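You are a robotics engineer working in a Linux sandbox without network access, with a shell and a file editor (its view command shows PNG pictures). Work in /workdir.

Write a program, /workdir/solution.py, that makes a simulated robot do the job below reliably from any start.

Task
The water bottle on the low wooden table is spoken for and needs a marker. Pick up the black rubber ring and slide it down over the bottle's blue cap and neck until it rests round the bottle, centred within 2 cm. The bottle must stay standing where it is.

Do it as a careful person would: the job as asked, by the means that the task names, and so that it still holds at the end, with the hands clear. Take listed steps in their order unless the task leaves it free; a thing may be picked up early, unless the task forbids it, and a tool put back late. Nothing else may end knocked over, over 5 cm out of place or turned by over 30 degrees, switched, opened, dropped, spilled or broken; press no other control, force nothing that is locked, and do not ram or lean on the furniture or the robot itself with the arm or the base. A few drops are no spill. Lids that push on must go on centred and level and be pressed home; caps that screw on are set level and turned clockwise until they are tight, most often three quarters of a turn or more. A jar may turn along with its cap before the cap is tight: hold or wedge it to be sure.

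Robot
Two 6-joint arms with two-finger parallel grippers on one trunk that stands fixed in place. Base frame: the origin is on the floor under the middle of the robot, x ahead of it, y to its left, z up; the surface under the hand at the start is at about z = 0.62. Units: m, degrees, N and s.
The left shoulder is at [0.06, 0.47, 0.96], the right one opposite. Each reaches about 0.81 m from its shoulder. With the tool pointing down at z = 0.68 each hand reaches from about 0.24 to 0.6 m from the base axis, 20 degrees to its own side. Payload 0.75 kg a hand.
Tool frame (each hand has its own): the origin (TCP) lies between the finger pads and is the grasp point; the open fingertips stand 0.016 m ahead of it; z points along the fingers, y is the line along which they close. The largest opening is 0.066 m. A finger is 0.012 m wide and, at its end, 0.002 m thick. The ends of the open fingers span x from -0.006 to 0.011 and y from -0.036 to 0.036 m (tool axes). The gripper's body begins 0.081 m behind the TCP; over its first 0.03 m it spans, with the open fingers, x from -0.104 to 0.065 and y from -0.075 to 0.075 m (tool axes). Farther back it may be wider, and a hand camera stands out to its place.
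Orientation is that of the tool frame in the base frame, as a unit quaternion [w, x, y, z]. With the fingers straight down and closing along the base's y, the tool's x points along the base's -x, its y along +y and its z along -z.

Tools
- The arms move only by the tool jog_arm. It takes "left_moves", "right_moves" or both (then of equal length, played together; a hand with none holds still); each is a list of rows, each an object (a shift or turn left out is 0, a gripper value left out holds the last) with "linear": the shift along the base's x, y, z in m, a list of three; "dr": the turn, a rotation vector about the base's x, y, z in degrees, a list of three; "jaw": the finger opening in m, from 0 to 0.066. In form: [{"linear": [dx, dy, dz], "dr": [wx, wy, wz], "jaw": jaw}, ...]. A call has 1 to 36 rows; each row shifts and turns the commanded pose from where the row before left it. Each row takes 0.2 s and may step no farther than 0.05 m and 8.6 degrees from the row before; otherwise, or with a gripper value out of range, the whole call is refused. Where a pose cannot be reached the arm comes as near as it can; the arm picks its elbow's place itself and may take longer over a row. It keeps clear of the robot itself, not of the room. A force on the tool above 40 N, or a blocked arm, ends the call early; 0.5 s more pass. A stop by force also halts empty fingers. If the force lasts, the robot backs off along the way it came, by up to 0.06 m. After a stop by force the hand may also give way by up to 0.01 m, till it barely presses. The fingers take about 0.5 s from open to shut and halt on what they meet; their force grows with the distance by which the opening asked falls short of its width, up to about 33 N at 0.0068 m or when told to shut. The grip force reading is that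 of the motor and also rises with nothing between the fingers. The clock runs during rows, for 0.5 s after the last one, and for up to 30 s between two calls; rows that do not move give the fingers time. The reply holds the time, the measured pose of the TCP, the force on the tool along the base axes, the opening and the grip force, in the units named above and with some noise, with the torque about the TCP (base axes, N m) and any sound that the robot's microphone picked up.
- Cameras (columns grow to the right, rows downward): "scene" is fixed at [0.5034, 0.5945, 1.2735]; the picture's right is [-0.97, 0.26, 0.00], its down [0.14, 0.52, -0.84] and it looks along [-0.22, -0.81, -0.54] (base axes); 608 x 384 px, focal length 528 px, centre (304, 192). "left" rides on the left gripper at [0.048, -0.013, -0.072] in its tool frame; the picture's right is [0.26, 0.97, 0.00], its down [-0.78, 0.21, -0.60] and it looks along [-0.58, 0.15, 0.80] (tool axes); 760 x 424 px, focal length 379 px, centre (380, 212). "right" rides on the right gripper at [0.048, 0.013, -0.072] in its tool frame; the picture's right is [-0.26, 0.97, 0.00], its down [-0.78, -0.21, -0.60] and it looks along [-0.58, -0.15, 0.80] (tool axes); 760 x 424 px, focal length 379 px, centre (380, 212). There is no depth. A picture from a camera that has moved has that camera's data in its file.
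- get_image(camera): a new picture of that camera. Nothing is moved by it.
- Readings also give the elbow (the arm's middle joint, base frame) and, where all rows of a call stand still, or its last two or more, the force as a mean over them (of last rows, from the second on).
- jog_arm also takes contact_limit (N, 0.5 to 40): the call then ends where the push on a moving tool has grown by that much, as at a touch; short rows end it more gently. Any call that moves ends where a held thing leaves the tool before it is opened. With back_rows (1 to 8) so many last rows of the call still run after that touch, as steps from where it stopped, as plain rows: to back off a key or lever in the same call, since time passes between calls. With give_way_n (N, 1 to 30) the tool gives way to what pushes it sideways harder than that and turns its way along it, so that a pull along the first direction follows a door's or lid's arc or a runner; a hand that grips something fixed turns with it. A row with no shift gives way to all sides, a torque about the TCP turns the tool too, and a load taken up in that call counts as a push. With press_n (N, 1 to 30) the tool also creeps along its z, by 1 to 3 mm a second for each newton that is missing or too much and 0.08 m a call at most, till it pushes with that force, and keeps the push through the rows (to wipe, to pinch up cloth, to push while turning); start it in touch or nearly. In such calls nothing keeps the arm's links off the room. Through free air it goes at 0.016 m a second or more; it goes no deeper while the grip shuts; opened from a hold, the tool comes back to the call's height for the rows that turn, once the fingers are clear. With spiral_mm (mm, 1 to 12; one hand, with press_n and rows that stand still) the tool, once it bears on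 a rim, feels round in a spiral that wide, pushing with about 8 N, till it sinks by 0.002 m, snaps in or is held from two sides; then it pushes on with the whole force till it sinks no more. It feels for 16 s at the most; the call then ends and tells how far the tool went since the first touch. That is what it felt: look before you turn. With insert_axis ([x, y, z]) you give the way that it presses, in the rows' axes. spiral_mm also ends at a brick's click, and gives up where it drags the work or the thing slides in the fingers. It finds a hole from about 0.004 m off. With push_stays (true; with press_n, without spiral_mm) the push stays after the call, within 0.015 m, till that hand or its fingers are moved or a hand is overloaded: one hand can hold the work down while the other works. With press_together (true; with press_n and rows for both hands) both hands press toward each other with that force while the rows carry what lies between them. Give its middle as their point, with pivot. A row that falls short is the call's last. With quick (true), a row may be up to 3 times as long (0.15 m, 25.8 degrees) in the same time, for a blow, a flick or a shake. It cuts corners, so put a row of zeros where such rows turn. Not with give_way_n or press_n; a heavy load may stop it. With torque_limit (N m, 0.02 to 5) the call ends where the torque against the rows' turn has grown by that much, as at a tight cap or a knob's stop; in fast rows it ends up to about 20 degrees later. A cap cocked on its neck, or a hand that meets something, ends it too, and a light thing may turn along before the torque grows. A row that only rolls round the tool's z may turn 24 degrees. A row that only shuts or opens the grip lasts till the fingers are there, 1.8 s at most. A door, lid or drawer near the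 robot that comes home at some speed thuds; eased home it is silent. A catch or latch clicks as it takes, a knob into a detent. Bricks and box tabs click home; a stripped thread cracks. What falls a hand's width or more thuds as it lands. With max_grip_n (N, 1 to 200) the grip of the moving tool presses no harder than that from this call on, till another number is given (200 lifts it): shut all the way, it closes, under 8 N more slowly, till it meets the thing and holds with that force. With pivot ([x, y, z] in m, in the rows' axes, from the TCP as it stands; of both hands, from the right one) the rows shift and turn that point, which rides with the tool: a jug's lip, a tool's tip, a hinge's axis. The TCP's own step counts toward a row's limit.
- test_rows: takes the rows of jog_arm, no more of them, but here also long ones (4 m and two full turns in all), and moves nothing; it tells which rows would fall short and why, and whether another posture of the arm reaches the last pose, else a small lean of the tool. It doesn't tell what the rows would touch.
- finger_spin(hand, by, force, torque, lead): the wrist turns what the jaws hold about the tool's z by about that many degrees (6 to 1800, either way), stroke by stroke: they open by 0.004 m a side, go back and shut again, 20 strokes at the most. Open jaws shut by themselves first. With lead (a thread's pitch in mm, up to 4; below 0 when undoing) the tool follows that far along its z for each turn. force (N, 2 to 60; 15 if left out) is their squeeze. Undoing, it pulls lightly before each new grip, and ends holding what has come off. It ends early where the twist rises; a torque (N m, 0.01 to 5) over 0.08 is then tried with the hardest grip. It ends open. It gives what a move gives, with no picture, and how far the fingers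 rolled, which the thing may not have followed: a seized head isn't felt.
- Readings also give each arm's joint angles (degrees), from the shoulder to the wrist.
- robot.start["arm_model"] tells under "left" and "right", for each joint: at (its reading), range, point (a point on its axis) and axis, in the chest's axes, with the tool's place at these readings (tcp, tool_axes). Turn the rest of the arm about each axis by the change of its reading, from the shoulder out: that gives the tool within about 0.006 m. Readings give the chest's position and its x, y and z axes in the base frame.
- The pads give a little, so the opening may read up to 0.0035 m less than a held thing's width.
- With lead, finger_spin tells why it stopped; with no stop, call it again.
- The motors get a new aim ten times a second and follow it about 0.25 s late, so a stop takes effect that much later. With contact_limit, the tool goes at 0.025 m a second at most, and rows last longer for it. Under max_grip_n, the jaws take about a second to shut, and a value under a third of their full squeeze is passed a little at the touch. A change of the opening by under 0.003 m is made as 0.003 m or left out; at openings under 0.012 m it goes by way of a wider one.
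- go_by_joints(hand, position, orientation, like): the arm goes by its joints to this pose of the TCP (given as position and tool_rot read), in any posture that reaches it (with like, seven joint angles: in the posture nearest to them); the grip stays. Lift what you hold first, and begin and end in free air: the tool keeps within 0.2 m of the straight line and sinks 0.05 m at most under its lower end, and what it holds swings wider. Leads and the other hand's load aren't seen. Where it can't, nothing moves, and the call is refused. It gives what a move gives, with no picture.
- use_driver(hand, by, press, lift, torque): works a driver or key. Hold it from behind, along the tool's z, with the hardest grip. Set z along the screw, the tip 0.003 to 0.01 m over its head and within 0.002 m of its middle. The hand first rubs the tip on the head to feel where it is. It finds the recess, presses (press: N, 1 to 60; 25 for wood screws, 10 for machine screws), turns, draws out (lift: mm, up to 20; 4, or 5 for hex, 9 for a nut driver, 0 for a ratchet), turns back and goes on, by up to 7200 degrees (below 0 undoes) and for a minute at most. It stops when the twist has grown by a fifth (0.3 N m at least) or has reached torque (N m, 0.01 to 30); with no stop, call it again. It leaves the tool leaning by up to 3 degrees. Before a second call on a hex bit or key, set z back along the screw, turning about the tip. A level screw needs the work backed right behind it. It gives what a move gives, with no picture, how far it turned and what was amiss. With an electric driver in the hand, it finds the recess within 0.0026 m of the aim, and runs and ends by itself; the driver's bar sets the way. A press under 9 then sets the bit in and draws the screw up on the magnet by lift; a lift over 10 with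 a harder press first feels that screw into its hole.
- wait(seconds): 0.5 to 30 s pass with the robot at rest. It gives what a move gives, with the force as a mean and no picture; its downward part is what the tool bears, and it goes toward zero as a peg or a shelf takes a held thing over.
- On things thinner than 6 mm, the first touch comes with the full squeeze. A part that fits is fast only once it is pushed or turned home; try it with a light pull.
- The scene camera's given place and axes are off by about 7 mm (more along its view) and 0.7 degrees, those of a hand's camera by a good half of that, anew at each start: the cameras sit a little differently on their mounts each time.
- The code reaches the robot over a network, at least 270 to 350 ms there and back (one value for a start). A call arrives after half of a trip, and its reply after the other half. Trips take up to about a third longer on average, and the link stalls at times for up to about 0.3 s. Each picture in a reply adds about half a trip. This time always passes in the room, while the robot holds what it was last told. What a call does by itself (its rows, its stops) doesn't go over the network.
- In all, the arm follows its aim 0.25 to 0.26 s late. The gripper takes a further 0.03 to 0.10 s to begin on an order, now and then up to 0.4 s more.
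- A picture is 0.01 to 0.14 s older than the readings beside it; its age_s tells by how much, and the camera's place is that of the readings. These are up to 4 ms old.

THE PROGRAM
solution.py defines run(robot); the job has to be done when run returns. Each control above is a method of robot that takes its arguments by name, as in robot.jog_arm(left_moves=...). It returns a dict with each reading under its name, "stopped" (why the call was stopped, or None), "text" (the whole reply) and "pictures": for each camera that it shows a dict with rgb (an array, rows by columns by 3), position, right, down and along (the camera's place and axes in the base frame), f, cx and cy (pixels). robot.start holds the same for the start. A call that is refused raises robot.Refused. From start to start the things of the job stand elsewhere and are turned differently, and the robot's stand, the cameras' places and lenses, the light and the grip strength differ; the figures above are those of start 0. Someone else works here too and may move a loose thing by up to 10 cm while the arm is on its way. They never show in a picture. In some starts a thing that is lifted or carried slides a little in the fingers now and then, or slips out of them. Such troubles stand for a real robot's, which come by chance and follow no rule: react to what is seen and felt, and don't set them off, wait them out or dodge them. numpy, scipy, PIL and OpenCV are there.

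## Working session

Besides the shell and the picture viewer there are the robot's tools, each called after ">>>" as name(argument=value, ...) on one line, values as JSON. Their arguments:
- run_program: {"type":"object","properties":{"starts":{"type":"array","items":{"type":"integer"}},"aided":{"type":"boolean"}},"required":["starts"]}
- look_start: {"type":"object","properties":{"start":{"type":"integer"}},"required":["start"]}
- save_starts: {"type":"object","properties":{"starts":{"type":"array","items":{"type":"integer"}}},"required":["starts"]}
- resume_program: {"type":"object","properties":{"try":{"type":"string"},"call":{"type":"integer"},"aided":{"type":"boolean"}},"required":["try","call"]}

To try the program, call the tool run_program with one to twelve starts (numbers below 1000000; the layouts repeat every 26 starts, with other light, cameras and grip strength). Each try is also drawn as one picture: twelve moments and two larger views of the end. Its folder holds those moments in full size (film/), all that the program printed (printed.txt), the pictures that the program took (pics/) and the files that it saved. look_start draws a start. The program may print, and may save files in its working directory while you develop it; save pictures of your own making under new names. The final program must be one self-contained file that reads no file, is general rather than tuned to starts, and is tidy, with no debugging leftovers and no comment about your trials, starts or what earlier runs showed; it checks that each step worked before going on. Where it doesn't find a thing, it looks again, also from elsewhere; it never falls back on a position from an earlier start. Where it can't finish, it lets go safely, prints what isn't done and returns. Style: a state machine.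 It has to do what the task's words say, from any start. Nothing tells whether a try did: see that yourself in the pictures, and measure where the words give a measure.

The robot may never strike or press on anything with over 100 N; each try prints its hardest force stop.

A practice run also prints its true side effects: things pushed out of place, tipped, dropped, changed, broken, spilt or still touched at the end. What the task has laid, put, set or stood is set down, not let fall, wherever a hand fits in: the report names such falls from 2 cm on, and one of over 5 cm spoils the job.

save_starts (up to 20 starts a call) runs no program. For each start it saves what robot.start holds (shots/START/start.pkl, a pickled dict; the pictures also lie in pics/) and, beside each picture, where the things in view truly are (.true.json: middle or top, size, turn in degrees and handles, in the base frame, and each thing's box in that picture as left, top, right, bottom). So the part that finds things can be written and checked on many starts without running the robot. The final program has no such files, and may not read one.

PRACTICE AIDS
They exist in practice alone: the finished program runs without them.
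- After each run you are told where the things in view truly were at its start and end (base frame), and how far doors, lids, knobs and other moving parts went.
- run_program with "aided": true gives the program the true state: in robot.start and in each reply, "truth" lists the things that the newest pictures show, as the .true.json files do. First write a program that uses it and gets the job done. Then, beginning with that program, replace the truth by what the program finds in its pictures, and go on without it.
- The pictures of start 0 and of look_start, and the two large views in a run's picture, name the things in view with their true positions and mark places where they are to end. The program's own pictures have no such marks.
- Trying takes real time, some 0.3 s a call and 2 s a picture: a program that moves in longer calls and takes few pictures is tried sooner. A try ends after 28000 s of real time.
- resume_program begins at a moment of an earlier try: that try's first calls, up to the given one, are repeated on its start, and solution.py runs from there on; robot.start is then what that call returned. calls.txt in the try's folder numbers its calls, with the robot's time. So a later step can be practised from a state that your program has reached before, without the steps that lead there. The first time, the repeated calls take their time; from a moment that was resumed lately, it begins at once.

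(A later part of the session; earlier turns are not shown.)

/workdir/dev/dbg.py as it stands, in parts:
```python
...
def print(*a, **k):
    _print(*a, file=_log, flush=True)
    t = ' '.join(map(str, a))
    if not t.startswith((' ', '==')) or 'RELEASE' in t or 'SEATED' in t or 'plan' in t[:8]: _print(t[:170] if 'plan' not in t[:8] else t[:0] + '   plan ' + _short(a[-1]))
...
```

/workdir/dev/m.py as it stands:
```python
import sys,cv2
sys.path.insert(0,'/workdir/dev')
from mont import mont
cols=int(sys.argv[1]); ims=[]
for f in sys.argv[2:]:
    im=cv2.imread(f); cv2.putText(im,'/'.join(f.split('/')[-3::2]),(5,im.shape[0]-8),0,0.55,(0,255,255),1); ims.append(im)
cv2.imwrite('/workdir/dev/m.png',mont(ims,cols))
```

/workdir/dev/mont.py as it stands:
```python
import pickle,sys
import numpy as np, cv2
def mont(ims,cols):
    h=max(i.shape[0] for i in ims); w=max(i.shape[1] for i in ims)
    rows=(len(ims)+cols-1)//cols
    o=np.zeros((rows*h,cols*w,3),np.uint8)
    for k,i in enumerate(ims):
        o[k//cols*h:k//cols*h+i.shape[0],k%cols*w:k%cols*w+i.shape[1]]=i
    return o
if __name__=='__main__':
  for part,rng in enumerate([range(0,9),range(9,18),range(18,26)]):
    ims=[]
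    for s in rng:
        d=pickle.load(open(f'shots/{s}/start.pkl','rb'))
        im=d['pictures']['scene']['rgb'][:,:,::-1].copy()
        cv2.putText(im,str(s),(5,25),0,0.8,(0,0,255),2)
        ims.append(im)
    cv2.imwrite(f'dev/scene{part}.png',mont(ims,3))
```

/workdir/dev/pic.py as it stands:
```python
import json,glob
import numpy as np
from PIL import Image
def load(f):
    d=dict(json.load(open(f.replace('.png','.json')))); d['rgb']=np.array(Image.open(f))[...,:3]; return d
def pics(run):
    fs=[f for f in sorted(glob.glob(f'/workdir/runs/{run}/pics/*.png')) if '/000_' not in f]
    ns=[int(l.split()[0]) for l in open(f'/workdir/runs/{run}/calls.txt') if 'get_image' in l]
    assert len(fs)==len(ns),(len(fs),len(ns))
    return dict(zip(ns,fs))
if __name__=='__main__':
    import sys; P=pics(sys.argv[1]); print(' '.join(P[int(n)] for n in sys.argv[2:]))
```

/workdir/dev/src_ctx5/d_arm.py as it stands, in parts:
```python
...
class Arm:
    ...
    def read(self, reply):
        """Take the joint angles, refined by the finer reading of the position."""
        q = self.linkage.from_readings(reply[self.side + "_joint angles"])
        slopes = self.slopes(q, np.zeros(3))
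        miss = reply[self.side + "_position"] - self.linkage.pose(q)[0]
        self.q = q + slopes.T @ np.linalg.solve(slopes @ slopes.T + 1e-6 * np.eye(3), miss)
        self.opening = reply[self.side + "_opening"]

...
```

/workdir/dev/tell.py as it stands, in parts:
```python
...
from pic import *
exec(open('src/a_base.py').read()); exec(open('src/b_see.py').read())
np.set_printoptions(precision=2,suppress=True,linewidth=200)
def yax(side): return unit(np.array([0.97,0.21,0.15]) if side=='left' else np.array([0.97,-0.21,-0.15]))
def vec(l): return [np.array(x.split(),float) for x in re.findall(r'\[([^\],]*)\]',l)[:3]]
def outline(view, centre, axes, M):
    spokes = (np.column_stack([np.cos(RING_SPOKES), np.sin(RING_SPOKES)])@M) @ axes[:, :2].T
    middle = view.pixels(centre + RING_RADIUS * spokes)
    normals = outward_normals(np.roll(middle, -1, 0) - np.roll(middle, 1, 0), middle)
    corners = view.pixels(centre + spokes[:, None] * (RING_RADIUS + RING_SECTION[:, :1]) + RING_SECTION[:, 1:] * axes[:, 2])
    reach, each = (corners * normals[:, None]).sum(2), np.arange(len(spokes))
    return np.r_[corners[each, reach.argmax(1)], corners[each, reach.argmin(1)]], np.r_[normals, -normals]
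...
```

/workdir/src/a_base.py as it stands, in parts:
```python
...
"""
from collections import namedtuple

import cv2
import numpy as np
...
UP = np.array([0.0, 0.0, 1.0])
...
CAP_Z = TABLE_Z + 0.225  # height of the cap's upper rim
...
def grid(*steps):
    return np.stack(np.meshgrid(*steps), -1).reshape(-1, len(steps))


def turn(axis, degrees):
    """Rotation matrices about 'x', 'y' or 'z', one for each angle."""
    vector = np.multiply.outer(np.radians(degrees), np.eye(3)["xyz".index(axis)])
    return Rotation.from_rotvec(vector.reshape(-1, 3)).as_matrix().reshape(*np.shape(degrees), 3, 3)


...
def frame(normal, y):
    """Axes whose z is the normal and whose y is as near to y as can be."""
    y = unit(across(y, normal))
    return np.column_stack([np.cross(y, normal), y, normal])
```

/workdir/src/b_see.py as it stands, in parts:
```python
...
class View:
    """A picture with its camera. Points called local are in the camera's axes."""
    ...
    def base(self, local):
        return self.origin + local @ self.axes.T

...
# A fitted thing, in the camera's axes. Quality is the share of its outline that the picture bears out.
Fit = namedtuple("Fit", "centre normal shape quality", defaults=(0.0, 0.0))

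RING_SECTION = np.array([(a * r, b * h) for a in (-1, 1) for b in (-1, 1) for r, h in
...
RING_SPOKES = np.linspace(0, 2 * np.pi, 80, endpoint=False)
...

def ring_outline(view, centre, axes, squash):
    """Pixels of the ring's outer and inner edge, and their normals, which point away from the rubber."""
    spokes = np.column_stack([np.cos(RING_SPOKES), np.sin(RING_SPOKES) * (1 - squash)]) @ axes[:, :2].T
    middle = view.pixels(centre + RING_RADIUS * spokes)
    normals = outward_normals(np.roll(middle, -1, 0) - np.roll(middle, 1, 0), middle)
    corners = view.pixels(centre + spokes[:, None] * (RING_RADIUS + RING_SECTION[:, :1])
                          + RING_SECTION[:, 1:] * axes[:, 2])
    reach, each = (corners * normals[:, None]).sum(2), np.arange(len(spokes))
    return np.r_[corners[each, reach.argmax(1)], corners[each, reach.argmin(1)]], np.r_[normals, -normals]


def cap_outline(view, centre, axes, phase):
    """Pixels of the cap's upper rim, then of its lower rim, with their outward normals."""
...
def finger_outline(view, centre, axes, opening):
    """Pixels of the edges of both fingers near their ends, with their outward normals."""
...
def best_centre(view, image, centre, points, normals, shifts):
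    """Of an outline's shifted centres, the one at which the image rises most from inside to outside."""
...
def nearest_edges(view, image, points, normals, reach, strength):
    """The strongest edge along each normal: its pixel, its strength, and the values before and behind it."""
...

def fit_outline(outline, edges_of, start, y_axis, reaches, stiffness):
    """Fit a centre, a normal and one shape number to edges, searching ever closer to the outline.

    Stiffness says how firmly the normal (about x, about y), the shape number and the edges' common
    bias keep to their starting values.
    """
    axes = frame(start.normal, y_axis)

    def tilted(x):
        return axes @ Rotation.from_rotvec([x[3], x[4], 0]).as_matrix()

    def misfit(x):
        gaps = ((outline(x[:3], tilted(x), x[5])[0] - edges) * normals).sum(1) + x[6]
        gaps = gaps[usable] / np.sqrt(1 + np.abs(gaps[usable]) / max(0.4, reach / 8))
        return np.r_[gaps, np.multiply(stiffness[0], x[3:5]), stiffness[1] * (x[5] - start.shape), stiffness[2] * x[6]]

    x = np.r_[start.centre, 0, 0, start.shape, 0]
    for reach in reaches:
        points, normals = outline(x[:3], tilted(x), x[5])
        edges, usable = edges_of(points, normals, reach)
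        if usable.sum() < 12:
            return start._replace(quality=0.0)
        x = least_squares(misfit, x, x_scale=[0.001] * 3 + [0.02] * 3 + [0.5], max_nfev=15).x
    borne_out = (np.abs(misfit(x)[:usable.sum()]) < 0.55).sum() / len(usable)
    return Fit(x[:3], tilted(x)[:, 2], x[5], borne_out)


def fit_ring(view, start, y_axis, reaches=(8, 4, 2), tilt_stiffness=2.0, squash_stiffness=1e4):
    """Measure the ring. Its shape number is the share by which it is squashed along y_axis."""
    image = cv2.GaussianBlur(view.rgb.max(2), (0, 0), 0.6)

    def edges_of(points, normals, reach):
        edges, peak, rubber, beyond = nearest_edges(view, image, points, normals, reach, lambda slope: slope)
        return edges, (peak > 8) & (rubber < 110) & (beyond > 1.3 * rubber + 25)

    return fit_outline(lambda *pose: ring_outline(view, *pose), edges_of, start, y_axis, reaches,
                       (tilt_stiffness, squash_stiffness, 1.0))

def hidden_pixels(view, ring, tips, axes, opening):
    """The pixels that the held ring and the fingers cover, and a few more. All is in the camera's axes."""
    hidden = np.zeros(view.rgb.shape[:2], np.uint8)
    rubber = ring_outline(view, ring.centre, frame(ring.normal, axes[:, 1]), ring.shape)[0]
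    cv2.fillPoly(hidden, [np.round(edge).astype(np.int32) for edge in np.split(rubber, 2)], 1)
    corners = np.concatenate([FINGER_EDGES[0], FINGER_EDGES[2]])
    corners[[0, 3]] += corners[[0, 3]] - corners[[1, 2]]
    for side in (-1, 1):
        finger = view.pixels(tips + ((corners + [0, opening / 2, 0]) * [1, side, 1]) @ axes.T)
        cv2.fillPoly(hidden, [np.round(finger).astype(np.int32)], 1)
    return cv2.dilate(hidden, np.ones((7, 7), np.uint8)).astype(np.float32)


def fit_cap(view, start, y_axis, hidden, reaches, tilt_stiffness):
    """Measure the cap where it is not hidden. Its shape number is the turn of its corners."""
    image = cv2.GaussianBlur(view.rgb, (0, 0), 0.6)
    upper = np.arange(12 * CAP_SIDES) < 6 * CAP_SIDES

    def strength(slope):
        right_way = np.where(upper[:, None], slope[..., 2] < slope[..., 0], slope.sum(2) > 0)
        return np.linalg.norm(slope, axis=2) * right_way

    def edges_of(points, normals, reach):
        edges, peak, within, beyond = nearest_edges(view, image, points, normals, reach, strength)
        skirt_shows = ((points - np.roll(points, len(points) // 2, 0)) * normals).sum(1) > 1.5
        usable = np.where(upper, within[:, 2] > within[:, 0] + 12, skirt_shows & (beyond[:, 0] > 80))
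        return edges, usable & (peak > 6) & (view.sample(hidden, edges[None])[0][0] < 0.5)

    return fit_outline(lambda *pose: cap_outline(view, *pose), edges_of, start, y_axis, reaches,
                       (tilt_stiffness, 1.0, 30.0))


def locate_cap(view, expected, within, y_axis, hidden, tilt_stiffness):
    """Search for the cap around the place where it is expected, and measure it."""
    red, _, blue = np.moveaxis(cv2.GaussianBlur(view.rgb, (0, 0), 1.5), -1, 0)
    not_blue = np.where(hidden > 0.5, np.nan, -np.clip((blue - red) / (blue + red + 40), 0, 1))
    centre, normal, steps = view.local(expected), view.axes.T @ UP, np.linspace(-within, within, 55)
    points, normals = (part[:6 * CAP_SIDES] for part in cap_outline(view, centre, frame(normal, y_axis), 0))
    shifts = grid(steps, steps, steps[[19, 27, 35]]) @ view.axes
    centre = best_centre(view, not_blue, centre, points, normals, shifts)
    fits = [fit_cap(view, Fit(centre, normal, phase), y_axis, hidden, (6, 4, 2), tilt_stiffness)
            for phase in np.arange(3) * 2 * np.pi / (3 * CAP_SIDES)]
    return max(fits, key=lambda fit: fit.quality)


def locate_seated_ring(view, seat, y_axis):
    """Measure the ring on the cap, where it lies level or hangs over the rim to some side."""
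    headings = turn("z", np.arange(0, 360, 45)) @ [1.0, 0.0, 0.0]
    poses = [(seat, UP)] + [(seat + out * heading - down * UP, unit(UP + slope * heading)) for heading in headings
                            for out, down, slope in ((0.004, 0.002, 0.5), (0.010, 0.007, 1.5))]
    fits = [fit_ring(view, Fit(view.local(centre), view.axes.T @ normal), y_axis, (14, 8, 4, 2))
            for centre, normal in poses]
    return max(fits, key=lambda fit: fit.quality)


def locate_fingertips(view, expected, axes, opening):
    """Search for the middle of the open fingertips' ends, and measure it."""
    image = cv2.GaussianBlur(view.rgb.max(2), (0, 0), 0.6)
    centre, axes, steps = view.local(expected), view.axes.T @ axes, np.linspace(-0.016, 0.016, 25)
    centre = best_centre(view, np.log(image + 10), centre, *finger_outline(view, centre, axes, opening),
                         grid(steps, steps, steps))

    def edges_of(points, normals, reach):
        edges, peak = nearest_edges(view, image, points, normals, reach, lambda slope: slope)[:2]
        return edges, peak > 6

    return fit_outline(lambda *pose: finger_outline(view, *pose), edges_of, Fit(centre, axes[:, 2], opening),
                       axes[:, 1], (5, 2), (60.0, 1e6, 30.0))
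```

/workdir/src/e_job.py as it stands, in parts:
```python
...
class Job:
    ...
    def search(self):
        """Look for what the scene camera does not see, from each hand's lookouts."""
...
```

```bash
cd /workdir; grep -v "^      sag\|   step" runs/031_start19/log.txt | sed -e 's/\[ */[/g; s/  */ /g; s/ bot\[.*//; s/ dq .* e\([0-9-]\)/ e\1/' | cut -c1-150 | sed -n '/== carry/,$p' | head -75
```

```text
== carry #26 t=41.0 ring[0.433, -0.046, 0.898] t2
 mv #28 r n10 to [335.81 90.23 898.41] err [-0.33 0.39 2.34] e1.16 op 25.3
 ring #29 [1.42 -12.28 94.67] base [332.12 89.36 901.36] n [-0.68 -0.84] sh 0.263 q 0.90 ring[0.336, 0.086, 0.895] t1
 CAP #29 [14.81 -41.38 148.68] base [339.11 127.47 851.94] n [-0.07 0.2 ] sh 0.076 q 0.56 ring[0.336, 0.086, 0.895] t1
== lower #29 t=45.0 ring[0.336, 0.086, 0.895] t1
 mv #30 r n5 to [327.97 116.92 892.95] err [0.3 0.91 -0.45] e0.67 op 25.3
 ring #31 [1.41 -12.31 94.78] base [324.17 115.99 895.9 ] n [-0.52 -0.16] sh 0.263 q 0.89 ring[0.329, 0.112, 0.89] t2
 CAP #31 [-6.56 -41.82 131.16] base [338.03 127.24 851.86] n [1.22 -0.21] sh 0.099 q 0.57 ring[0.329, 0.112, 0.89] t2
 mv #32 r n5 to [338.26 130.04 874.61] err [-0.68 -0.5 -0.76] e0.25 op 25.3
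 ring #33 [1.4 -12.29 94.71] base [334.83 129.03 877.78] n [0.31 0.08] sh 0.263 q 0.88 ring[0.339, 0.125, 0.871] t1
 CAP #33 [-5.91 -32.99 108.04] base [339.11 127.14 852.52] n [-0.19 -0.11] sh 0.088 q 0.56 ring[0.339, 0.125, 0.871] t1
== sight #33 t=50.4 ring[0.339, 0.125, 0.871] t1
 mv #34 r n6 to [322.8 95.87 862.08] err [0.08 0.95 -2.53] e1.17 op 25.3
 ring #35 [1.42 -12.26 94.69] base [319.37 94.81 865.11] n [0.77 0.37] sh 0.263 q 0.82 ring[0.323, 0.091, 0.859] t2
 CAP #35 [4.45 -4.11 133.41] base [340.19 126.4 853.1 ] n [0. 0.] sh 0.093 q 0.45 ring[0.323, 0.091, 0.859] t2
 mv #36 r n6 to [340.99 125.53 868.31] err [0.75 -1.13 2.9 ] e0.39 op 25.3
 mv #37 r n2 to [340.48 127.74 866.94] err [0.24 0.97 1.5 ] e0.38 op 25.3
 ring #38 [1.41 -12.28 94.9 ] base [336.96 127.01 869.78] n [0.26 -0.22] sh 0.263 q 0.83 ring[0.341, 0.123, 0.863] t1
 CAP #38 [-2.1 -26.31 104.36] base [339. 127.06 852.62] n [-0. 0.] sh 0.086 q 0.57 ring[0.341, 0.123, 0.863] t1
 sighted [338.97 127.08 856.91]
== centre #38 t=58.0 ring[0.341, 0.123, 0.863] t1
 mv #39 r n1 to [342.05 129.2 864.94] err [-0.26 0.41 -1.13] e0.35 op 25.3
 mv #40 r n1 to [343.53 128.41 860.61] err [1. -0.06 0.59] e0.31 op 25.3
 ring #41 [1.42 -12.26 94.84] base [340.06 127.56 862.91] n [0.44 0.15] sh 0.263 q 0.70 ring[0.344, 0.124, 0.857] t1
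 mv #42 r n1 to [342.3 127.39 854.28] err [-0.64 -1.08 -5.31] e0.36 op 25.3
 ring #43 [1.37 -12.3 95.13] base [338.77 126.78 856.97] n [0.52 0.44] sh 0.263 q 0.44 ring[0.342, 0.123, 0.851] t1
 ring #43 [1.36 -12.1 93.51] base [338.03 125.71 857.94] n [0.85 1.08] sh 0.263 q 0.39 ring[0.342, 0.123, 0.851] t1
 ring #43 [0.94 -13.8 88.89] base [335.29 121.67 858.73] n [-3.38 -7.33] sh 0.263 q 0.36 ring[0.342, 0.123, 0.851] t1
 ring #43 [1.32 -12.04 93.29] base [337.96 125.55 858.1 ] n [0.95 1.26] sh 0.263 q 0.41 ring[0.342, 0.123, 0.851] t1
 ring #43 [0.93 -13.79 88.84] base [335.26 121.63 858.76] n [-3.34 -7.32] sh 0.263 q 0.36 ring[0.342, 0.123, 0.851] t1
 ring #43 [2.07 -9.36 76.28] base [329.67 115.02 868.95] n [15.53 30.51] sh 0.263 q 0.12 ring[0.342, 0.123, 0.851] t1
 mv #44 r n1 to [342.45 129.46 860.82] err [-0.32 1.19 1.58] e0.31 op 25.3
 ring #45 [1.41 -12.26 95.04] base [339.32 128.52 863.52] n [0.39 0.15] sh 0.263 q 0.76 ring[0.343, 0.125, 0.857] t1
 mv #46 r n1 to [341.39 127.02 853.67] err [-0.96 -1.73 -5.5 ] e0.36 op 25.3
 ring #47 [1.38 -12.42 95.26] base [338.1 126.27 856.21] n [0.63 0.68] sh 0.263 q 0.36 ring[0.342, 0.122, 0.85] t2
 ring #47 [1.32 -12.22 93.69] base [337.41 125.2 857.16] n [1. 1.43] sh 0.263 q 0.34 ring[0.342, 0.122, 0.85] t2
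 ring #47 [1.32 -12.46 94.66] base [337.82 125.8 856.47] n [0.71 0.82] sh 0.263 q 0.34 ring[0.342, 0.122, 0.85] t2
 ring #47 [1.3 -12.24 94.06] base [337.61 125.44 856.96] n [0.9 1.2] sh 0.263 q 0.34 ring[0.342, 0.122, 0.85] t2
 ring #47 [0.96 -13.39 89.58] base [335.09 121.74 858.18] n [-1.92 -4.48] sh 0.263 q 0.28 ring[0.342, 0.122, 0.85] t2
 ring #47 [2. -14.97 84.34] base [330.96 118.26 859.55] n [24.47 48.76] sh 0.263 q 0.13 ring[0.342, 0.122, 0.85] t2
 mv #48 r n1 to [342.62 129.48 860.92] err [0.3 1.14 1.52] e0.31 op 25.3
 ring #49 [1.41 -12.26 94.95] base [339.3 128.58 863.96] n [0.51 0.12] sh 0.263 q 0.79 ring[0.343, 0.125, 0.858] t1
 mv #50 r n1 to [341.55 126.94 854.08] err [-0.97 -1.77 -4.76] e0.36 op 25.3
 ring #51 [1.38 -12.19 94.71] base [338.2 125.96 856.97] n [0.69 0.63] sh 0.263 q 0.39 ring[0.342, 0.122, 0.851] t2
 ring #51 [0.98 -13.41 88.56] base [334.85 121.03 858.95] n [-2.47 -5.68] sh 0.263 q 0.33 ring[0.342, 0.122, 0.851] t2
 ring #51 [0.97 -13.34 88.21] base [334.71 120.81 859.18] n [-2.34 -5.43] sh 0.263 q 0.33 ring[0.342, 0.122, 0.851] t2
 ring #51 [1.3 -11.95 93.1 ] base [337.53 124.87 857.98] n [1.1 1.42] sh 0.263 q 0.38 ring[0.342, 0.122, 0.851] t2
 ring #51 [1.02 -13.35 88.12] base [334.63 120.77 859.23] n [-2.28 -5.39] sh 0.263 q 0.33 ring[0.342, 0.122, 0.851] t2
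 ring #51 [1.97 -10.09 83.85] base [333.01 119.45 864.27] n [15.55 30.56] sh 0.263 q 0.00 ring[0.342, 0.122, 0.851] t2
 mv #52 r n1 to [342.63 129.71 861.42] err [0.36 1.6 5.27] e0.31 op 25.3
 ring #53 [1.39 -12.26 94.86] base [339.29 128.87 864.41] n [0.45 0.04] sh 0.263 q 0.81 ring[0.343, 0.125, 0.858] t1
 mv #54 r n1 to [343.04 128.75 860.01] err [0.43 -0.05 1.09] e0.32 op 25.3
 ring #55 [1.42 -12.26 94.88] base [339.51 127.87 862.96] n [0.48 0.24] sh 0.263 q 0.75 ring[0.343, 0.124, 0.857] t1
== seat_ring #55 t=78.0 ring[0.343, 0.124, 0.857] t1
 mv #56 r n1 to [343.03 128.42 859.21] err [0.28 0.29 4.24] e0.32 op 25.3
 mv #57 r n1 to [342.95 128.26 855.81] err [0.15 0.32 0.83] e0.36 op 25.3
 mv #58 r n1 to [341.98 127.17 854.47] err [-0.84 -0.89 -0.46] e0.35 op 25.3
 mv #60 r n1 to [343.04 128.49 861.59] err [0.36 -0.04 -4.34] e0.30 op 25.3
== sight #60 t=84.7 ring[0.343, 0.124, 0.858] t1
 mv #61 r n6 to [322.6 96.38 867.03] err [-0.23 1.3 2.04] e1.19 op 25.3
 ring #62 [1.4 -12.29 94.73] base [318.88 95.68 870.16] n [0.16 0.09] sh 0.263 q 0.78 ring[0.322, 0.092, 0.864] t1
 CAP #62 [0.98 -42.34 278.19] base [402.54 214.83 754.57] n [0. 0.] sh 0.455 q 0.16 ring[0.322, 0.092, 0.864] t1
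Setback: the cap is not where it was.
== recover #62 t=86.9 ring[0.322, 0.092, 0.864] t1
 ring #63 [1.4 -12.31 94.91] base [318.97 95.79 870.06] n [0.07 -0.09] sh 0.263 q 0.77 ring[0.322, 0.092, 0.864] t1
== lift #63 t=86.9 ring[0.322, 0.092, 0.864] t1
 mv #64 r n5 to [321.66 95.53 898.4 ] err [-0.89 -0.79 -1.57] e1.06 op 25.3
 ring #65 [1.4 -12.28 94.7 ] base [318.08 94.64 901.33] n [0.29 0.32] sh 0.263 q 0.88 ring[0.322, 0.091, 0.895] t1
== carry #65 t=90.0 ring[0.322, 0.091, 0.895] t1
 mv #67 r n2 to [325.95 93.91 898.67] err [0.36 1.24 2.63] e1.12 op 25.3
 ring #68 [1.42 -12.3 94.72] base [322.62 93.13 901.71] n [0.02 -0.57] sh 0.263 q 0.88 ring[0.326, 0.09, 0.895] t0
 CAP #68 [2.77 -49.05 166.06] base [343.45 133.77 835.69] n [0.49 -1.14] sh 0.262 q 0.26 ring[0.326, 0.09, 0.895] t0
== lower #68 t=92.4 ring[0.326, 0.09, 0.895] t0
 mv #69 r n6 to [331.71 118.37 878.55] err [-0.54 -1.5 2.29] e0.72 op 25.3
 ring #70 [1.4 -12.28 94.62] base [328.2 117.61 881.82] n [-0.34 -0.03] sh 0.263 q 0.88 ring[0.332, 0.114, 0.875] t1
```

```bash
cd /workdir; grep -v "^      sag\|   step" runs/031_start24/log.txt | sed -e 's/\[ */[/g; s/  */ /g; s/ bot\[.*//; s/ dq .* F/ F/' | cut -c1-170 | sed -n '/== close_in/,/== survey/p' | head -40
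```

```text
== close_in #10 t=17.3 ring[0.36, -0.075, 0.623] t0
 mv #11 r n6 to [353.53 -81.6 642.34] err [-0.9 -1.9 -1.17] F [-5.2, -8.9, 8.1] e1.29 op 50.0
 ring #12 [0.31 -18.26 116.12] base [360.1 -73.82 625.96] n [0.19 -0.01] sh 0.000 q 0.99 ring[0.36, -0.075, 0.623] t0
 mv #13 r n3 to [357.88 -74.73 628.96] err [-0.88 -0.1 -0.23] F [-10.1, -12.5, 8.5] e1.41 op 50.0
 ring #14 [-2.15 -13.8 101.14] base [360.29 -74.13 625.98] n [-0. 0.01] sh 0.000 q 0.99 ring[0.36, -0.075, 0.623] t0
 mv #15 r n1 to [359.07 -73.56 622.67] err [0.05 0.8 -0.87] F [-10.0, -11.3, 8.7] e1.41 op 50.0
 ring #16 [-2.33 -10.56 95.63] base [360.34 -74.12 626.03] n [0.14 0.05] sh 0.000 q 0.98 ring[0.36, -0.075, 0.623] t0
 mv #17 r n1 to [359.3 -73.27 622.17] err [-1.06 -0.48 0.75] F [-11.0, -14.6, 11.5] e1.42 op 50.0
 ring #18 [-2.41 -10.39 95.11] base [360.31 -74.1 626.01] n [-0.11 -0.04] sh 0.000 q 0.95 ring[0.36, -0.075, 0.623] t0
 mv #19 r n1 to [359.49 -73.31 622.18] err [-0.92 -0.64 0.78] F [-8.1, -9.7, 13.2] e1.44 op 50.3
 ring #20 [-2.32 -10.55 95.11] base [360.42 -74.05 625.85] n [-0. -0.07] sh 0.000 q 0.94 ring[0.36, -0.075, 0.623] t0
 mv #21 r n1 to [359.5 -73.23 622.18] err [-1.05 -0.58 0.94] F [-14.5, -18.6, 18.5] e1.44 op 50.3
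 ring #22 [-2.38 -10.56 95.11] base [360.45 -74. 625.86] n [-0.01 -0.08] sh 0.000 q 0.97 ring[0.36, -0.075, 0.623] t0
== grip #22 t=30.6 ring[0.36, -0.075, 0.623] t0
Setback: the right arm was stopped: stopped in row 3 (right hand): the held thing left the tool; the commanded pose is now the measured one.
== recover #23 t=33.0 ring[0.358, -0.073, 0.623] t0
 jaw (0.05,) 0.05 0.1 ring[0.358, -0.073, 0.623] t0
 mv #26 r n8 to [342.45 -92.64 673.58] err [-2.41 -0.92 -4.11] F [5.7, 6.2, -11.5] e1.43 op 50.0
 mv #27 r n13 to [348.17 -87.4 898.9 ] err [3.19 4.2 -1.1 ] F [-0.7, 0.3, -9.5] e2.41 op 50.0
== survey #27 t=42.1 ring[0.358, -0.073, 0.623] t0
== close_in #36 t=54.7 ring[0.358, -0.073, 0.623] t0
 mv #37 r n6 to [354.35 -81.59 641.42] err [-2.93 -1.03 -2.23] F [-6.8, -10.9, 9.4] e0.94 op 50.0
 ring #38 [-2.96 -18.04 115.95] base [359.27 -71.58 625.93] n [-0.14 -0.19] sh 0.000 q 1.00 ring[0.358, -0.073, 0.623] t0
 mv #39 r n3 to [359.59 -73.62 627.67] err [1.16 -1. -1.37] F [-7.0, -10.4, 9.7] e0.91 op 50.0
 ring #40 [0.12 -13.44 99.95] base [359.2 -71.67 625.88] n [0.15 0.13] sh 0.000 q 0.98 ring[0.358, -0.073, 0.623] t0
 mv #41 r n1 to [359.37 -70.09 623.98] err [0.85 1.25 0.72] F [-9.7, -11.6, 8.8] e0.91 op 50.0
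 ring #42 [-1.42 -12.25 94.94] base [359.37 -71.73 626.08] n [-0.16 -0.03] sh 0.000 q 0.94 ring[0.358, -0.073, 0.623] t0
 mv #43 r n1 to [359.4 -69.81 623.17] err [0.55 -0.4 1.18] F [-8.4, -12.7, 12.1] e0.91 op 49.6
 ring #44 [-1.26 -12.05 94.14] base [359.36 -71.82 626.22] n [0.01 0.21] sh 0.000 q 0.96 ring[0.358, -0.073, 0.623] t0
 mv #45 r n1 to [359.47 -69.7 623.18] err [0.47 -0.47 1.05] F [-12.0, -16.7, 15.0] e0.95 op 49.6
 ring #46 [-1.18 -12.11 94.13] base [359.31 -71.7 626.05] n [0.1 0.04] sh 0.000 q 0.94 ring[0.358, -0.073, 0.623] t0
 mv #47 r n1 to [359.5 -69.69 623.17] err [0.49 -0.55 1.2 ] F [-11.2, -17.4, 17.2] e0.95 op 49.6
 ring #48 [-1.19 -12.1 94.11] base [359.34 -71.7 626.07] n [-0.01 -0.06] sh 0.000 q 0.96 ring[0.358, -0.073, 0.623] t0
== grip #48 t=68.1 ring[0.358, -0.073, 0.623] t0
 jaw (0.0265,) 0.0252 2.8 ring[0.363, -0.073, 0.622] t1
 ring #50 [-3.06 -12.11 94.24] base [363.77 -71.45 625.89] n [0.01 -0.03] sh 0.271 q 0.89 ring[0.363, -0.073, 0.622] t1
 ring #50 [-2.93 -11.75 91.86] base [363.21 -72.98 627.67] n [-0.01 0.19] sh 0.311 q 0.76 ring[0.363, -0.073, 0.622] t1
 ring #50 [-3.05 -12.07 94. ] base [363.72 -71.61 626.07] n [0.02 -0.03] sh 0.275 q 0.91 ring[0.363, -0.073, 0.622] t1
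== lift #50 t=71.1 ring[0.363, -0.073, 0.622] t1
 mv #52 r n8 to [352.82 -94.85 671.57] err [-2.31 3.5 -4.17] F [10.1, 10.2, -12.8] e1.13 op 25.2
```

```bash
cd /workdir; grep "CAP #" runs/031_start19/log.txt | sed -e 's/\[ */[/g; s/  */ /g; s/ bot\[.*//' | cut -c1-120;  python3 dev/m.py 2 $(python3 dev/pic.py 031_start19 29 68 35 62)
```

```text
 CAP #29 [14.81 -41.38 148.68] base [339.11 127.47 851.94] n [-0.07 0.2 ] sh 0.076 q 0.56 ring[0.336, 0.086, 0.895] t1
 CAP #31 [-6.56 -41.82 131.16] base [338.03 127.24 851.86] n [1.22 -0.21] sh 0.099 q 0.57 ring[0.329, 0.112, 0.89] t2
 CAP #33 [-5.91 -32.99 108.04] base [339.11 127.14 852.52] n [-0.19 -0.11] sh 0.088 q 0.56 ring[0.339, 0.125, 0.871] t1
 CAP #35 [4.45 -4.11 133.41] base [340.19 126.4 853.1 ] n [0. 0.] sh 0.093 q 0.45 ring[0.323, 0.091, 0.859] t2
 CAP #38 [-2.1 -26.31 104.36] base [339. 127.06 852.62] n [-0. 0.] sh 0.086 q 0.57 ring[0.341, 0.123, 0.863] t1
 CAP #62 [0.98 -42.34 278.19] base [402.54 214.83 754.57] n [0. 0.] sh 0.455 q 0.16 ring[0.322, 0.092, 0.864] t1
 CAP #68 [2.77 -49.05 166.06] base [343.45 133.77 835.69] n [0.49 -1.14] sh 0.262 q 0.26 ring[0.326, 0.09, 0.895] t0
 CAP #70 [-5.83 -37.45 123.44] base [338.89 125.72 845.26] n [-0.65 -1.93] sh 0.179 q 0.20 ring[0.332, 0.114, 0.875] t1
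 CAP #72 [-6.66 -33.69 107.69] base [337.72 124.1 846.38] n [1.21 -2.22] sh 0.140 q 0.16 ring[0.337, 0.124, 0.866] t3
 CAP #78 [1.67 -44.78 144.97] base [340.35 123.48 850.69] n [0.08 2.5 ] sh 0.072 q 0.57 ring[0.331, 0.095, 0.896] t3
 CAP #81 [-7.21 -41.61 132.73] base [339.44 126.34 852.07] n [0.35 0.46] sh 0.081 q 0.57 ring[0.328, 0.111, 0.891] t0
 CAP #83 [-5.14 -33.69 107.8 ] base [338.83 127.15 852.34] n [-0.23 0.53] sh 0.072 q 0.57 ring[0.339, 0.125, 0.872] t1
 CAP #86 [5.07 -6.45 135.02] base [339.82 126.09 853.47] n [-0. -0.] sh 0.057 q 0.43 ring[0.324, 0.09, 0.861] t1
 CAP #89 [-0.25 -24.23 105.75] base [339.14 127.21 852.59] n [-0. -0.] sh 0.082 q 0.51 ring[0.341, 0.12, 0.862] t1
 CAP #126 [6.39 -49.75 163.81] base [342.04 132.97 838.2 ] n [0.06 -1.89] sh 0.315 q 0.23 ring[0.328, 0.089, 0.897] t1
 CAP #129 [-7.92 -36.83 125.16] base [339.39 125.57 843.61] n [-1.26 -1.22] sh 0.061 q 0.21 ring[0.33, 0.114, 0.874] t1
 CAP #131 [-4.73 -25.51 104.91] base [338.63 124.88 852.46] n [0.72 2.49] sh 0.067 q 0.50 ring[0.338, 0.123, 0.863] t2
 CAP #134 [1.39 -35.02 265.92] base [397.09 210.48 770.72] n [-0. 0.] sh -0.257 q 0.28 ring[0.322, 0.088, 0.861] t2
 CAP #140 [3.04 -43.25 151.5 ] base [339.73 127.16 851.48] n [0. 0.35] sh 0.053 q 0.53 ring[0.328, 0.091, 0.899] t1
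 CAP #142 [-5.58 -40.88 132.18] base [339.06 127.29 851.89] n [0.33 -0.12] sh 0.068 q 0.55 ring[0.329, 0.111, 0.889] t1
 CAP #144 [-6.9 -32.38 108.41] base [338.67 126.83 852.57] n [0.08 0.16] sh 0.071 q 0.55 ring[0.337, 0.125, 0.871] t1
 CAP #147 [5.29 -30.62 232.37] base [380.16 187.74 786.13] n [0. -0.] sh -0.077 q 0.16 ring[0.325, 0.09, 0.862] t1
 CAP #153 [5.15 -53.59 178.13] base [347.14 142.19 825.92] n [-0.32 -1.07] sh 0.036 q 0.21 ring[0.327, 0.09, 0.895] t1
 CAP #195 [11.61 -42.72 147.69] base [338.83 127.05 852.69] n [0.47 0.02] sh 0.065 q 0.54 ring[0.334, 0.086, 0.895] t1
 CAP #197 [-6.71 -41.45 134.52] base [338.61 126.82 852.11] n [0.67 -0.07] sh 0.078 q 0.52 ring[0.326, 0.107, 0.89] t1
 CAP #199 [-6.08 -31.96 107.97] base [338.84 127.06 852.66] n [0.1 0.14] sh 0.078 q 0.52 ring[0.337, 0.123, 0.87] t1
 CAP #201 [3.95 -5.97 133.37] base [339.71 125.89 853.65] n [-0. -0.] sh 0.077 q 0.43 ring[0.322, 0.09, 0.858] t1
 CAP #204 [-0.69 -24.89 105.4 ] base [338.86 126.59 853.05] n [-0. -0.] sh 0.089 q 0.48 ring[0.34, 0.119, 0.862] t1
 CAP #229 [3.17 -5.46 136.89] base [340.05 126.17 853.3 ] n [-0. -0.] sh 0.094 q 0.39 ring[0.32, 0.088, 0.86] t0
 CAP #232 [-0.57 -24.4 101.79] base [338.98 126.98 852.92] n [-0. -0.] sh 0.094 q 0.52 ring[0.341, 0.122, 0.86] t0
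```

View /workdir/dev/m.png

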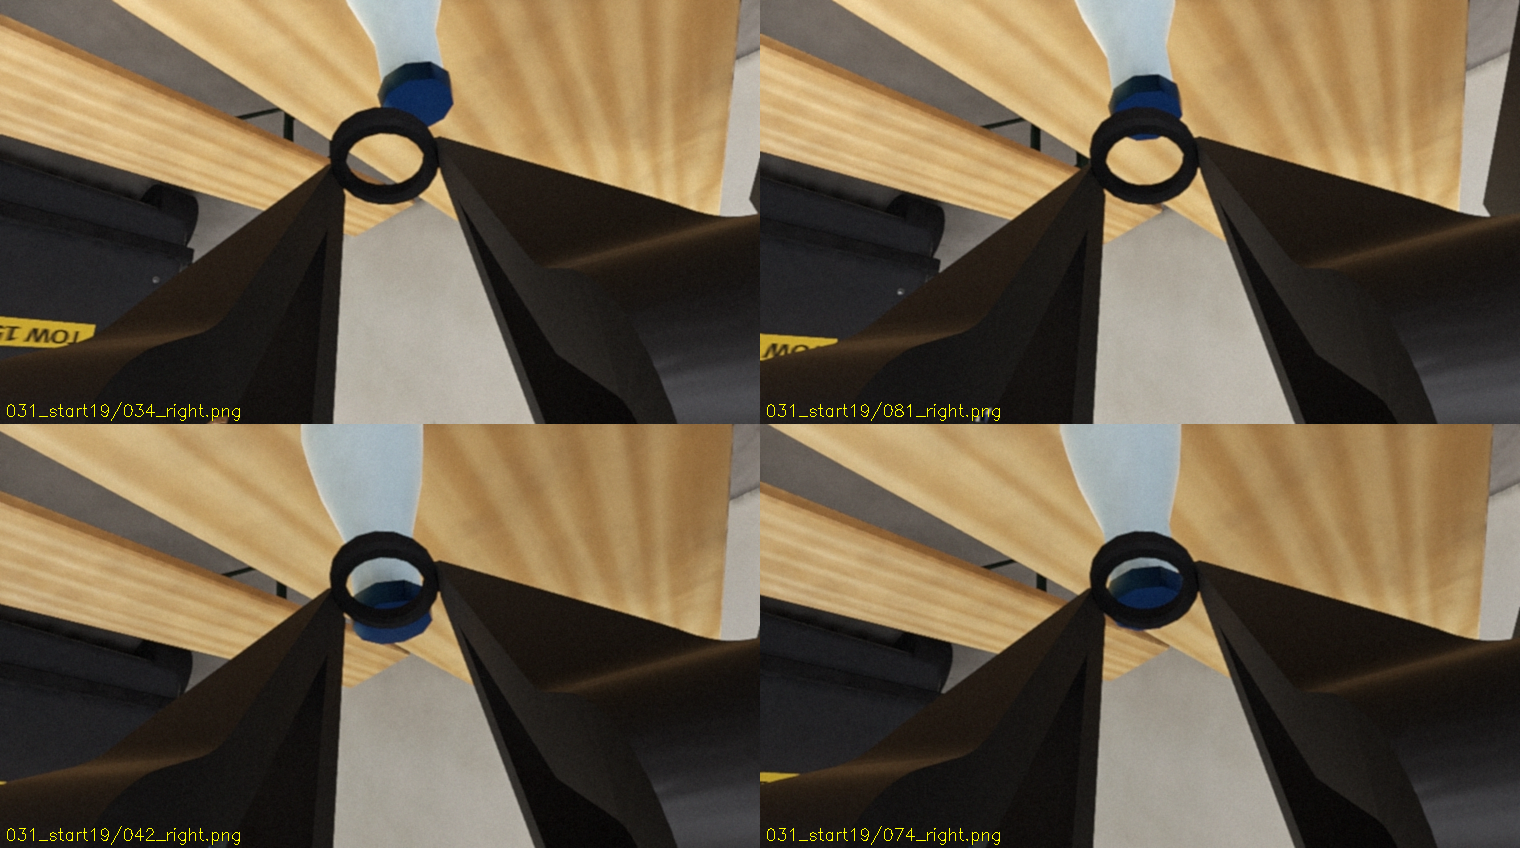

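```bash
cd /workdir; python3 - <<'E'
def rep(a,b,n=1):
    global s
    assert s.count(a)==n,(a,s.count(a)); s=s.replace(a,b)
p='src/b_see.py'; s=open(p).read()
rep('''Fit = namedtuple("Fit", "centre normal shape quality", defaults=(0.0, 0.0))
''','''Fit = namedtuple("Fit", "centre normal shape quality", defaults=((0.0, 0.0), 0.0))

# How firmly a fit keeps to its start, in pixels per unit: the centre's height along the normal, the
# normal's tilts about x and y, the shape's numbers, and the common bias of all edges.
Stiffness = namedtuple("Stiffness", "height tilts shape bias", defaults=((1e4, 1e4), 1.0))
LYING = Stiffness(0, (20, 20))
SQUEEZED = Stiffness(5000, (300, 300), (1, 1))
HELD = Stiffness(0, (2000, 60), (1e4, 30))
HELD_NEAR_CAP = Stiffness(0, (2000, 300))
TURNED = Stiffness(0, (2000, 2))
LOOSE = Stiffness(0, (2, 2))
''')
rep('''def ring_outline(view, centre, axes, squash):
    """Pixels of the ring's outer and inner edge, and their normals, which point away from the rubber."""
    spokes = np.column_stack([np.cos(RING_SPOKES), np.sin(RING_SPOKES) * (1 - squash)]) @ axes[:, :2].T
''','''def ring_outline(view, centre, axes, squash, slant):
    """Pixels of the ring's outer and inner edge, and their normals, which point away from the rubber.

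    The ring is squashed by a share of its width, along a line that lies at a slant to the y axis.
    """
    spokes, line = np.column_stack([np.cos(RING_SPOKES), np.sin(RING_SPOKES)]), np.array([np.sin(slant), np.cos(slant)])
    spokes = (spokes - squash * np.outer(spokes @ line, line)) @ axes[:, :2].T
''')
a=s.index('def fit_outline('); b=s.index('def hidden_pixels(')
s=s[:a]+'''def fit_outline(outline, edges_of, start, y_axis, reaches, stiffness):
    """Fit a centre, a normal and a shape to edges, searching ever closer to the outline."""
    axes = frame(start.normal, y_axis)

    def pose(x):
        return x[:3], axes @ Rotation.from_rotvec([x[3], x[4], 0]).as_matrix(), *x[6:]

    def misfit(x):
        gaps = (((outline(*pose(x))[0] - edges) * normals).sum(1) + x[5])[usable]
        return np.r_[gaps / np.sqrt(1 + np.abs(gaps) / max(0.4, reach / 8)),
                     stiffness.height * (x[:3] - start.centre) @ start.normal, x[3:5] * stiffness.tilts,
                     x[5] * stiffness.bias, (x[6:] - start.shape) * stiffness.shape]

    x = np.r_[start.centre, 0, 0, 0, start.shape]
    scales = [0.001] * 3 + [0.02, 0.02, 0.5] + [0.02] * len(start.shape)
    for reach in reaches:
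        points, normals = outline(*pose(x))
        edges, usable = edges_of(points, normals, reach)
        if usable.sum() < 12:
            return start._replace(quality=0.0)
        x = least_squares(misfit, x, x_scale=scales, max_nfev=15).x
    borne_out = (np.abs(misfit(x)[:usable.sum()]) < 0.55).sum() / len(usable)
    return Fit(x[:3], pose(x)[1][:, 2], x[6:], borne_out)


def fit_ring(view, start, y_axis, reaches, stiffness):
    image = cv2.GaussianBlur(view.rgb.max(2), (0, 0), 0.6)

    def edges_of(points, normals, reach):
        edges, peak, rubber, beyond = nearest_edges(view, image, points, normals, reach, lambda slope: slope)
        return edges, (peak > 8) & (rubber < 110) & (beyond > 1.3 * rubber + 25)

    return fit_outline(partial(ring_outline, view), edges_of, start, y_axis, reaches, stiffness)


'''+s[b:]
rep("frame(ring.normal, axes[:, 1]), ring.shape)[0]","frame(ring.normal, axes[:, 1]), *ring.shape)[0]")
rep('''def fit_cap(view, start, y_axis, hidden, reaches, tilt_stiffness):
    """Measure the cap where it is not hidden. Its shape number is the turn of its corners."""''','''def fit_cap(view, start, y_axis, hidden, stiffness):
    """Measure the cap where it is not hidden. Its shape is the turn of its corners."""''')
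rep('''    return fit_outline(lambda *pose: cap_outline(view, *pose), edges_of, start, y_axis, reaches,
                       (tilt_stiffness, 1.0, 30.0))
''','''    return fit_outline(partial(cap_outline, view), edges_of, start, y_axis, (6, 4, 2), stiffness)
''')
rep('''    shifts = grid(steps, steps, steps[[19, 27, 35]]) @ view.axes
    centre = best_centre(view, not_blue, centre, points, normals, shifts)
    fits = [fit_cap(view, Fit(centre, normal, phase), y_axis, hidden, (6, 4, 2), tilt_stiffness)
''','''    centre = best_centre(view, not_blue, centre, points, normals, grid(steps, steps, [0]) @ view.axes)
    stiffness = Stiffness(4 / within, tilt_stiffness, 1.0, 30.0)
    fits = [fit_cap(view, Fit(centre, normal, [phase]), y_axis, hidden, stiffness)
''')
rep("y_axis, (14, 8, 4, 2))\n            for centre","y_axis, (14, 8, 4, 2), LOOSE)\n            for centre")
rep('''    return fit_outline(lambda *pose: finger_outline(view, *pose), edges_of, Fit(centre, axes[:, 2], opening),
                       axes[:, 1], (5, 2), (60.0, 1e6, 30.0))''','''    return fit_outline(partial(finger_outline, view), edges_of, Fit(centre, axes[:, 2], [opening]),
                       axes[:, 1], (5, 2), Stiffness(0, 60.0, 1e6, 30.0))''')
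open(p,'w').write(s)
p='src/a_base.py'; s=open(p).read()
rep('from collections import namedtuple\n','from collections import namedtuple\nfrom functools import partial\n')
open(p,'w').write(s)
E
cat > dev/tcap.py <<'E'
import sys,re,os; sys.path.insert(0,'dev')
from tell import *
from multiprocessing import Pool
MOUNT={'left':np.array([[0.26,0.97,0],[-0.78,0.21,-0.6],[-0.58,0.15,0.8]]),'right':np.array([[-0.26,0.97,0],[-0.78,-0.21,-0.6],[-0.58,-0.15,0.8]])}
def cases(run):
    P=pics(run); L=open(f'runs/{run}/log.txt').read().split('\n'); sag=np.zeros(3); out=[]; state=''
    tips={s:vec(l)[0]/1000 for s,l in zip(('left','right'),L[:2])}
    caps=np.array([vec(l)[1] for l in L if l.startswith('   CAP') and float(re.search(r' q (\S+)',l)[1])>.4])/1000; cap=np.median(caps,0)
    for i,l in enumerate(L):
        if l.startswith('=='): state=l.split()[1]
        if l.startswith('      sag'): sag=vec(l)[0]
        if l.startswith('   mv'): op=float(l.split()[-1])/1000
        if l.startswith('   ring #'): ring=l
        if l.startswith('   CAP'):
            n=int(l.split()[1][1:]); out.append((run,n,P[n],state,sag,op,ring,l,cap,tips))
    return out
def one(c):
    run,n,fn,state,sag,op,ring,l,cap,tips=c; side='left' if 'left' in fn else 'right'; v=View(load(fn)); rc,rb,rn=vec(ring); rc/=1000; rb/=1000
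    b=np.degrees(np.arctan2(rb[1]-(.47 if side=='left' else -.47),rb[0]-.06))
    v.axes=turn('z',b)@Rotation.from_rotvec(sag,degrees=True).as_matrix()@turn('z',-b)@v.axes; v.origin=rb-v.axes@rc
    y=yax(side); sh=float(re.search(r'sh (\S+)',ring)[1])
    r=fit_ring(v,Fit(rc,v.axes.T@UP,(sh,0)),y,(6,3,2),HELD)
    hid=hidden_pixels(v,r,tips[side],Rotation.from_matrix(MOUNT[side]).as_matrix(),op)
    within={'carry':.04,'lower':.02,'sight':.006}[state]; rng=np.random.default_rng(n)
    exp=cap+rng.uniform(-1,1,3)*within*[.3,.3,.15]
    if state=='carry': exp[2]=CAP_Z
    f=locate_cap(v,exp,within,y,hid,30. if within>.01 else 1e3)
    old=vec(l)[1]; oq=float(re.search(r' q (\S+)',l)[1])
    return run,n,state,(v.base(f.centre)-cap)*1000,f.quality,old-cap*1000,oq,r.quality
if __name__=='__main__':
    C=[c for r in sys.argv[1:] for c in cases(r)]
    with Pool(os.cpu_count()) as p: R=p.map(one,C)
    for r in R:
        if np.abs(r[3]-r[5]).max()>.6 or r[4]<.4 or r[6]<.4: print(*r[:3],'new',r[3],f'q{r[4]:.2f} old',r[5],f'q{r[6]:.2f} ringq {r[7]:.2f}')
    print(len(R),'q pct',np.percentile([r[4] for r in R],[0,2,10,50,90]),'ringq',np.percentile([r[7] for r in R],[0,2,10,50,90]))
E
nproc; time python3 dev/tcap.py $(ls runs | grep "^03[01]")
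```

```text
2
030_start12 36 lower new [1.13 1.91 0.14] q0.32 old [1.15 1.91 0.14] q0.36 ringq 0.95
030_start12 38 sight new [-4.11 -1.88  1.03] q0.35 old [-4.17 -1.82  1.12] q0.35 ringq 0.91
030_start15 76 lower new [-0.06  1.04 -0.02] q0.36 old [-0.08  1.03  0.05] q0.36 ringq 0.93
030_start3 80 lower new [0.27 1.02 0.12] q0.28 old [0.23 0.99 0.3 ] q0.29 ringq 0.94
030_start3 82 lower new [-0.14  0.73  0.62] q0.27 old [-0.09  0.74  0.65] q0.27 ringq 0.95
031_start18 29 carry new [ 0.06 -1.78 -0.84] q0.28 old [ 0.08 -1.76 -0.87] q0.29 ringq 0.88
031_start18 33 lower new [-0.26  0.26  0.02] q0.35 old [-0.25  0.24 -0.  ] q0.33 ringq 0.93
031_start18 35 sight new [-1.5  -2.14 -0.77] q0.38 old [-1.12 -2.29 -1.2 ] q0.39 ringq 0.86
031_start19 62 sight new [ 1.02 -0.5   0.57] q0.24 old [ 63.51  87.82 -97.97] q0.16 ringq 0.79
031_start19 68 carry new [ 1.1   1.71 -9.57] q0.19 old [  4.42   6.76 -16.85] q0.26 ringq 0.89
031_start19 70 lower new [ 0.84 -0.94 -0.1 ] q0.53 old [-0.14 -1.29 -7.28] q0.20 ringq 0.88
031_start19 72 lower new [ 0.3  -2.09  0.22] q0.54 old [-1.31 -2.91 -6.16] q0.16 ringq 0.82
031_start19 126 carry new [ 1.51  1.   -0.57] q0.48 old [  3.01   5.96 -14.34] q0.23 ringq 0.85
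031_start19 129 lower new [ 0.37 -1.52 -0.43] q0.54 old [ 0.36 -1.44 -8.93] q0.21 ringq 0.89
031_start19 134 sight new [ 1.28 -0.77  0.13] q0.32 old [ 58.06  83.47 -81.82] q0.28 ringq 0.74
031_start19 147 sight new [ 0.92 -0.72  0.7 ] q0.42 old [ 41.13  60.73 -66.41] q0.16 ringq 0.80
031_start19 153 carry new [-1.43 -0.94 -5.79] q0.19 old [  8.11  15.18 -26.62] q0.21 ringq 0.87
031_start19 229 sight new [ 1.17 -0.59  0.58] q0.42 old [ 1.02 -0.84  0.75] q0.39 ringq 0.81
031_start22 48 sight new [ 3.08  1.07 -0.63] q0.38 old [ 3.06  1.1  -0.79] q0.39 ringq 0.81
031_start23 34 lower new [ 0.03  0.49 -0.13] q0.35 old [ 0.02  0.49 -0.06] q0.35 ringq 0.95
031_start24 101 lower new [-0.01  0.14 -0.41] q0.35 old [ 0.02  0.14 -0.45] q0.35 ringq 0.93
031_start24 103 lower new [ 0.19  0.47 -0.44] q0.29 old [ 0.2   0.48 -0.47] q0.29 ringq 0.95
031_start25 70 lower new [-0.74 -0.72 -0.18] q0.37 old [-0.74 -0.71 -0.19] q0.38 ringq 0.94
031_start25 73 lower new [-0.49 -0.18 -0.23] q0.31 old [-0.49 -0.18 -0.2 ] q0.31 ringq 0.95
144 q pct [0.19 0.26 0.36 0.52 0.61] ringq [0.74 0.79 0.81 0.91 0.95]
real	0m14.166s
user	0m26.872s
sys	0m0.881s
```

```bash
cd /workdir; cat > dev/tz.py <<'E'
import sys,re; sys.path.insert(0,'dev')
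from tell import *
for run in sys.argv[1:]:
    L=open(f'runs/{run}/log.txt').read().split('\n')
    g=[i for i,l in enumerate(L) if l.startswith('== grip')][-1]
    ly=vec([m for m in L[:g] if m.startswith('   ring #')][-1])[1][2]-622.5
    caps=[vec(l)[1][2]-845 for l in L[g:] if l.startswith('   CAP')]
    print(run,f'{ly:.1f}',np.array(caps[:6]))
E
python3 dev/tz.py $(ls runs | grep "^03[01]")
```

```text
030_start10 0.5 [0.74 1.47 1.04 2.35 1.58 2.09]
030_start12 -1.7 [-1.9  -1.47 -1.33 -0.35 -1.22]
030_start14 0.4 [1.75 1.94 1.99 2.23 2.02]
030_start15 0.9 [-0.07 -0.39  0.01  0.48  0.  ]
030_start16 5.3 [4.37 5.33 4.76 5.74 5.36 6.13]
030_start3 -1.6 [-2.44 -2.08 -1.73 -2.38 -1.7 ]
030_start4 1.1 [2.55 2.62 2.58 2.01 2.02 1.9 ]
030_start7 0.6 [0.72 1.24 1.33 1.94 1.64]
031_start17 1.5 [2.14 2.08 2.58 2.98 2.55 2.46]
031_start18 0.5 [0.54 1.53 1.4  0.2  1.28]
031_start19 6.0 [7.69 7.11 7.66 8.65 8.05 8.3 ]
031_start20 8.1 [ 9.34  8.72  9.32 10.97  9.4  10.96]
031_start21 -5.6 [-2.27 -3.15 -2.98 -2.6  -2.39 -2.52]
031_start22 2.1 [-3.28 -2.83 -3.12 -3.99 -2.73 -3.92]
031_start23 0.8 [0.57 0.45 0.66 1.65 0.78 1.56]
031_start24 3.3 [3.64 3.7  3.68 5.09 4.08 4.77]
031_start25 3.8 [3.67 4.03 4.02 4.51 4.22 4.53]
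```

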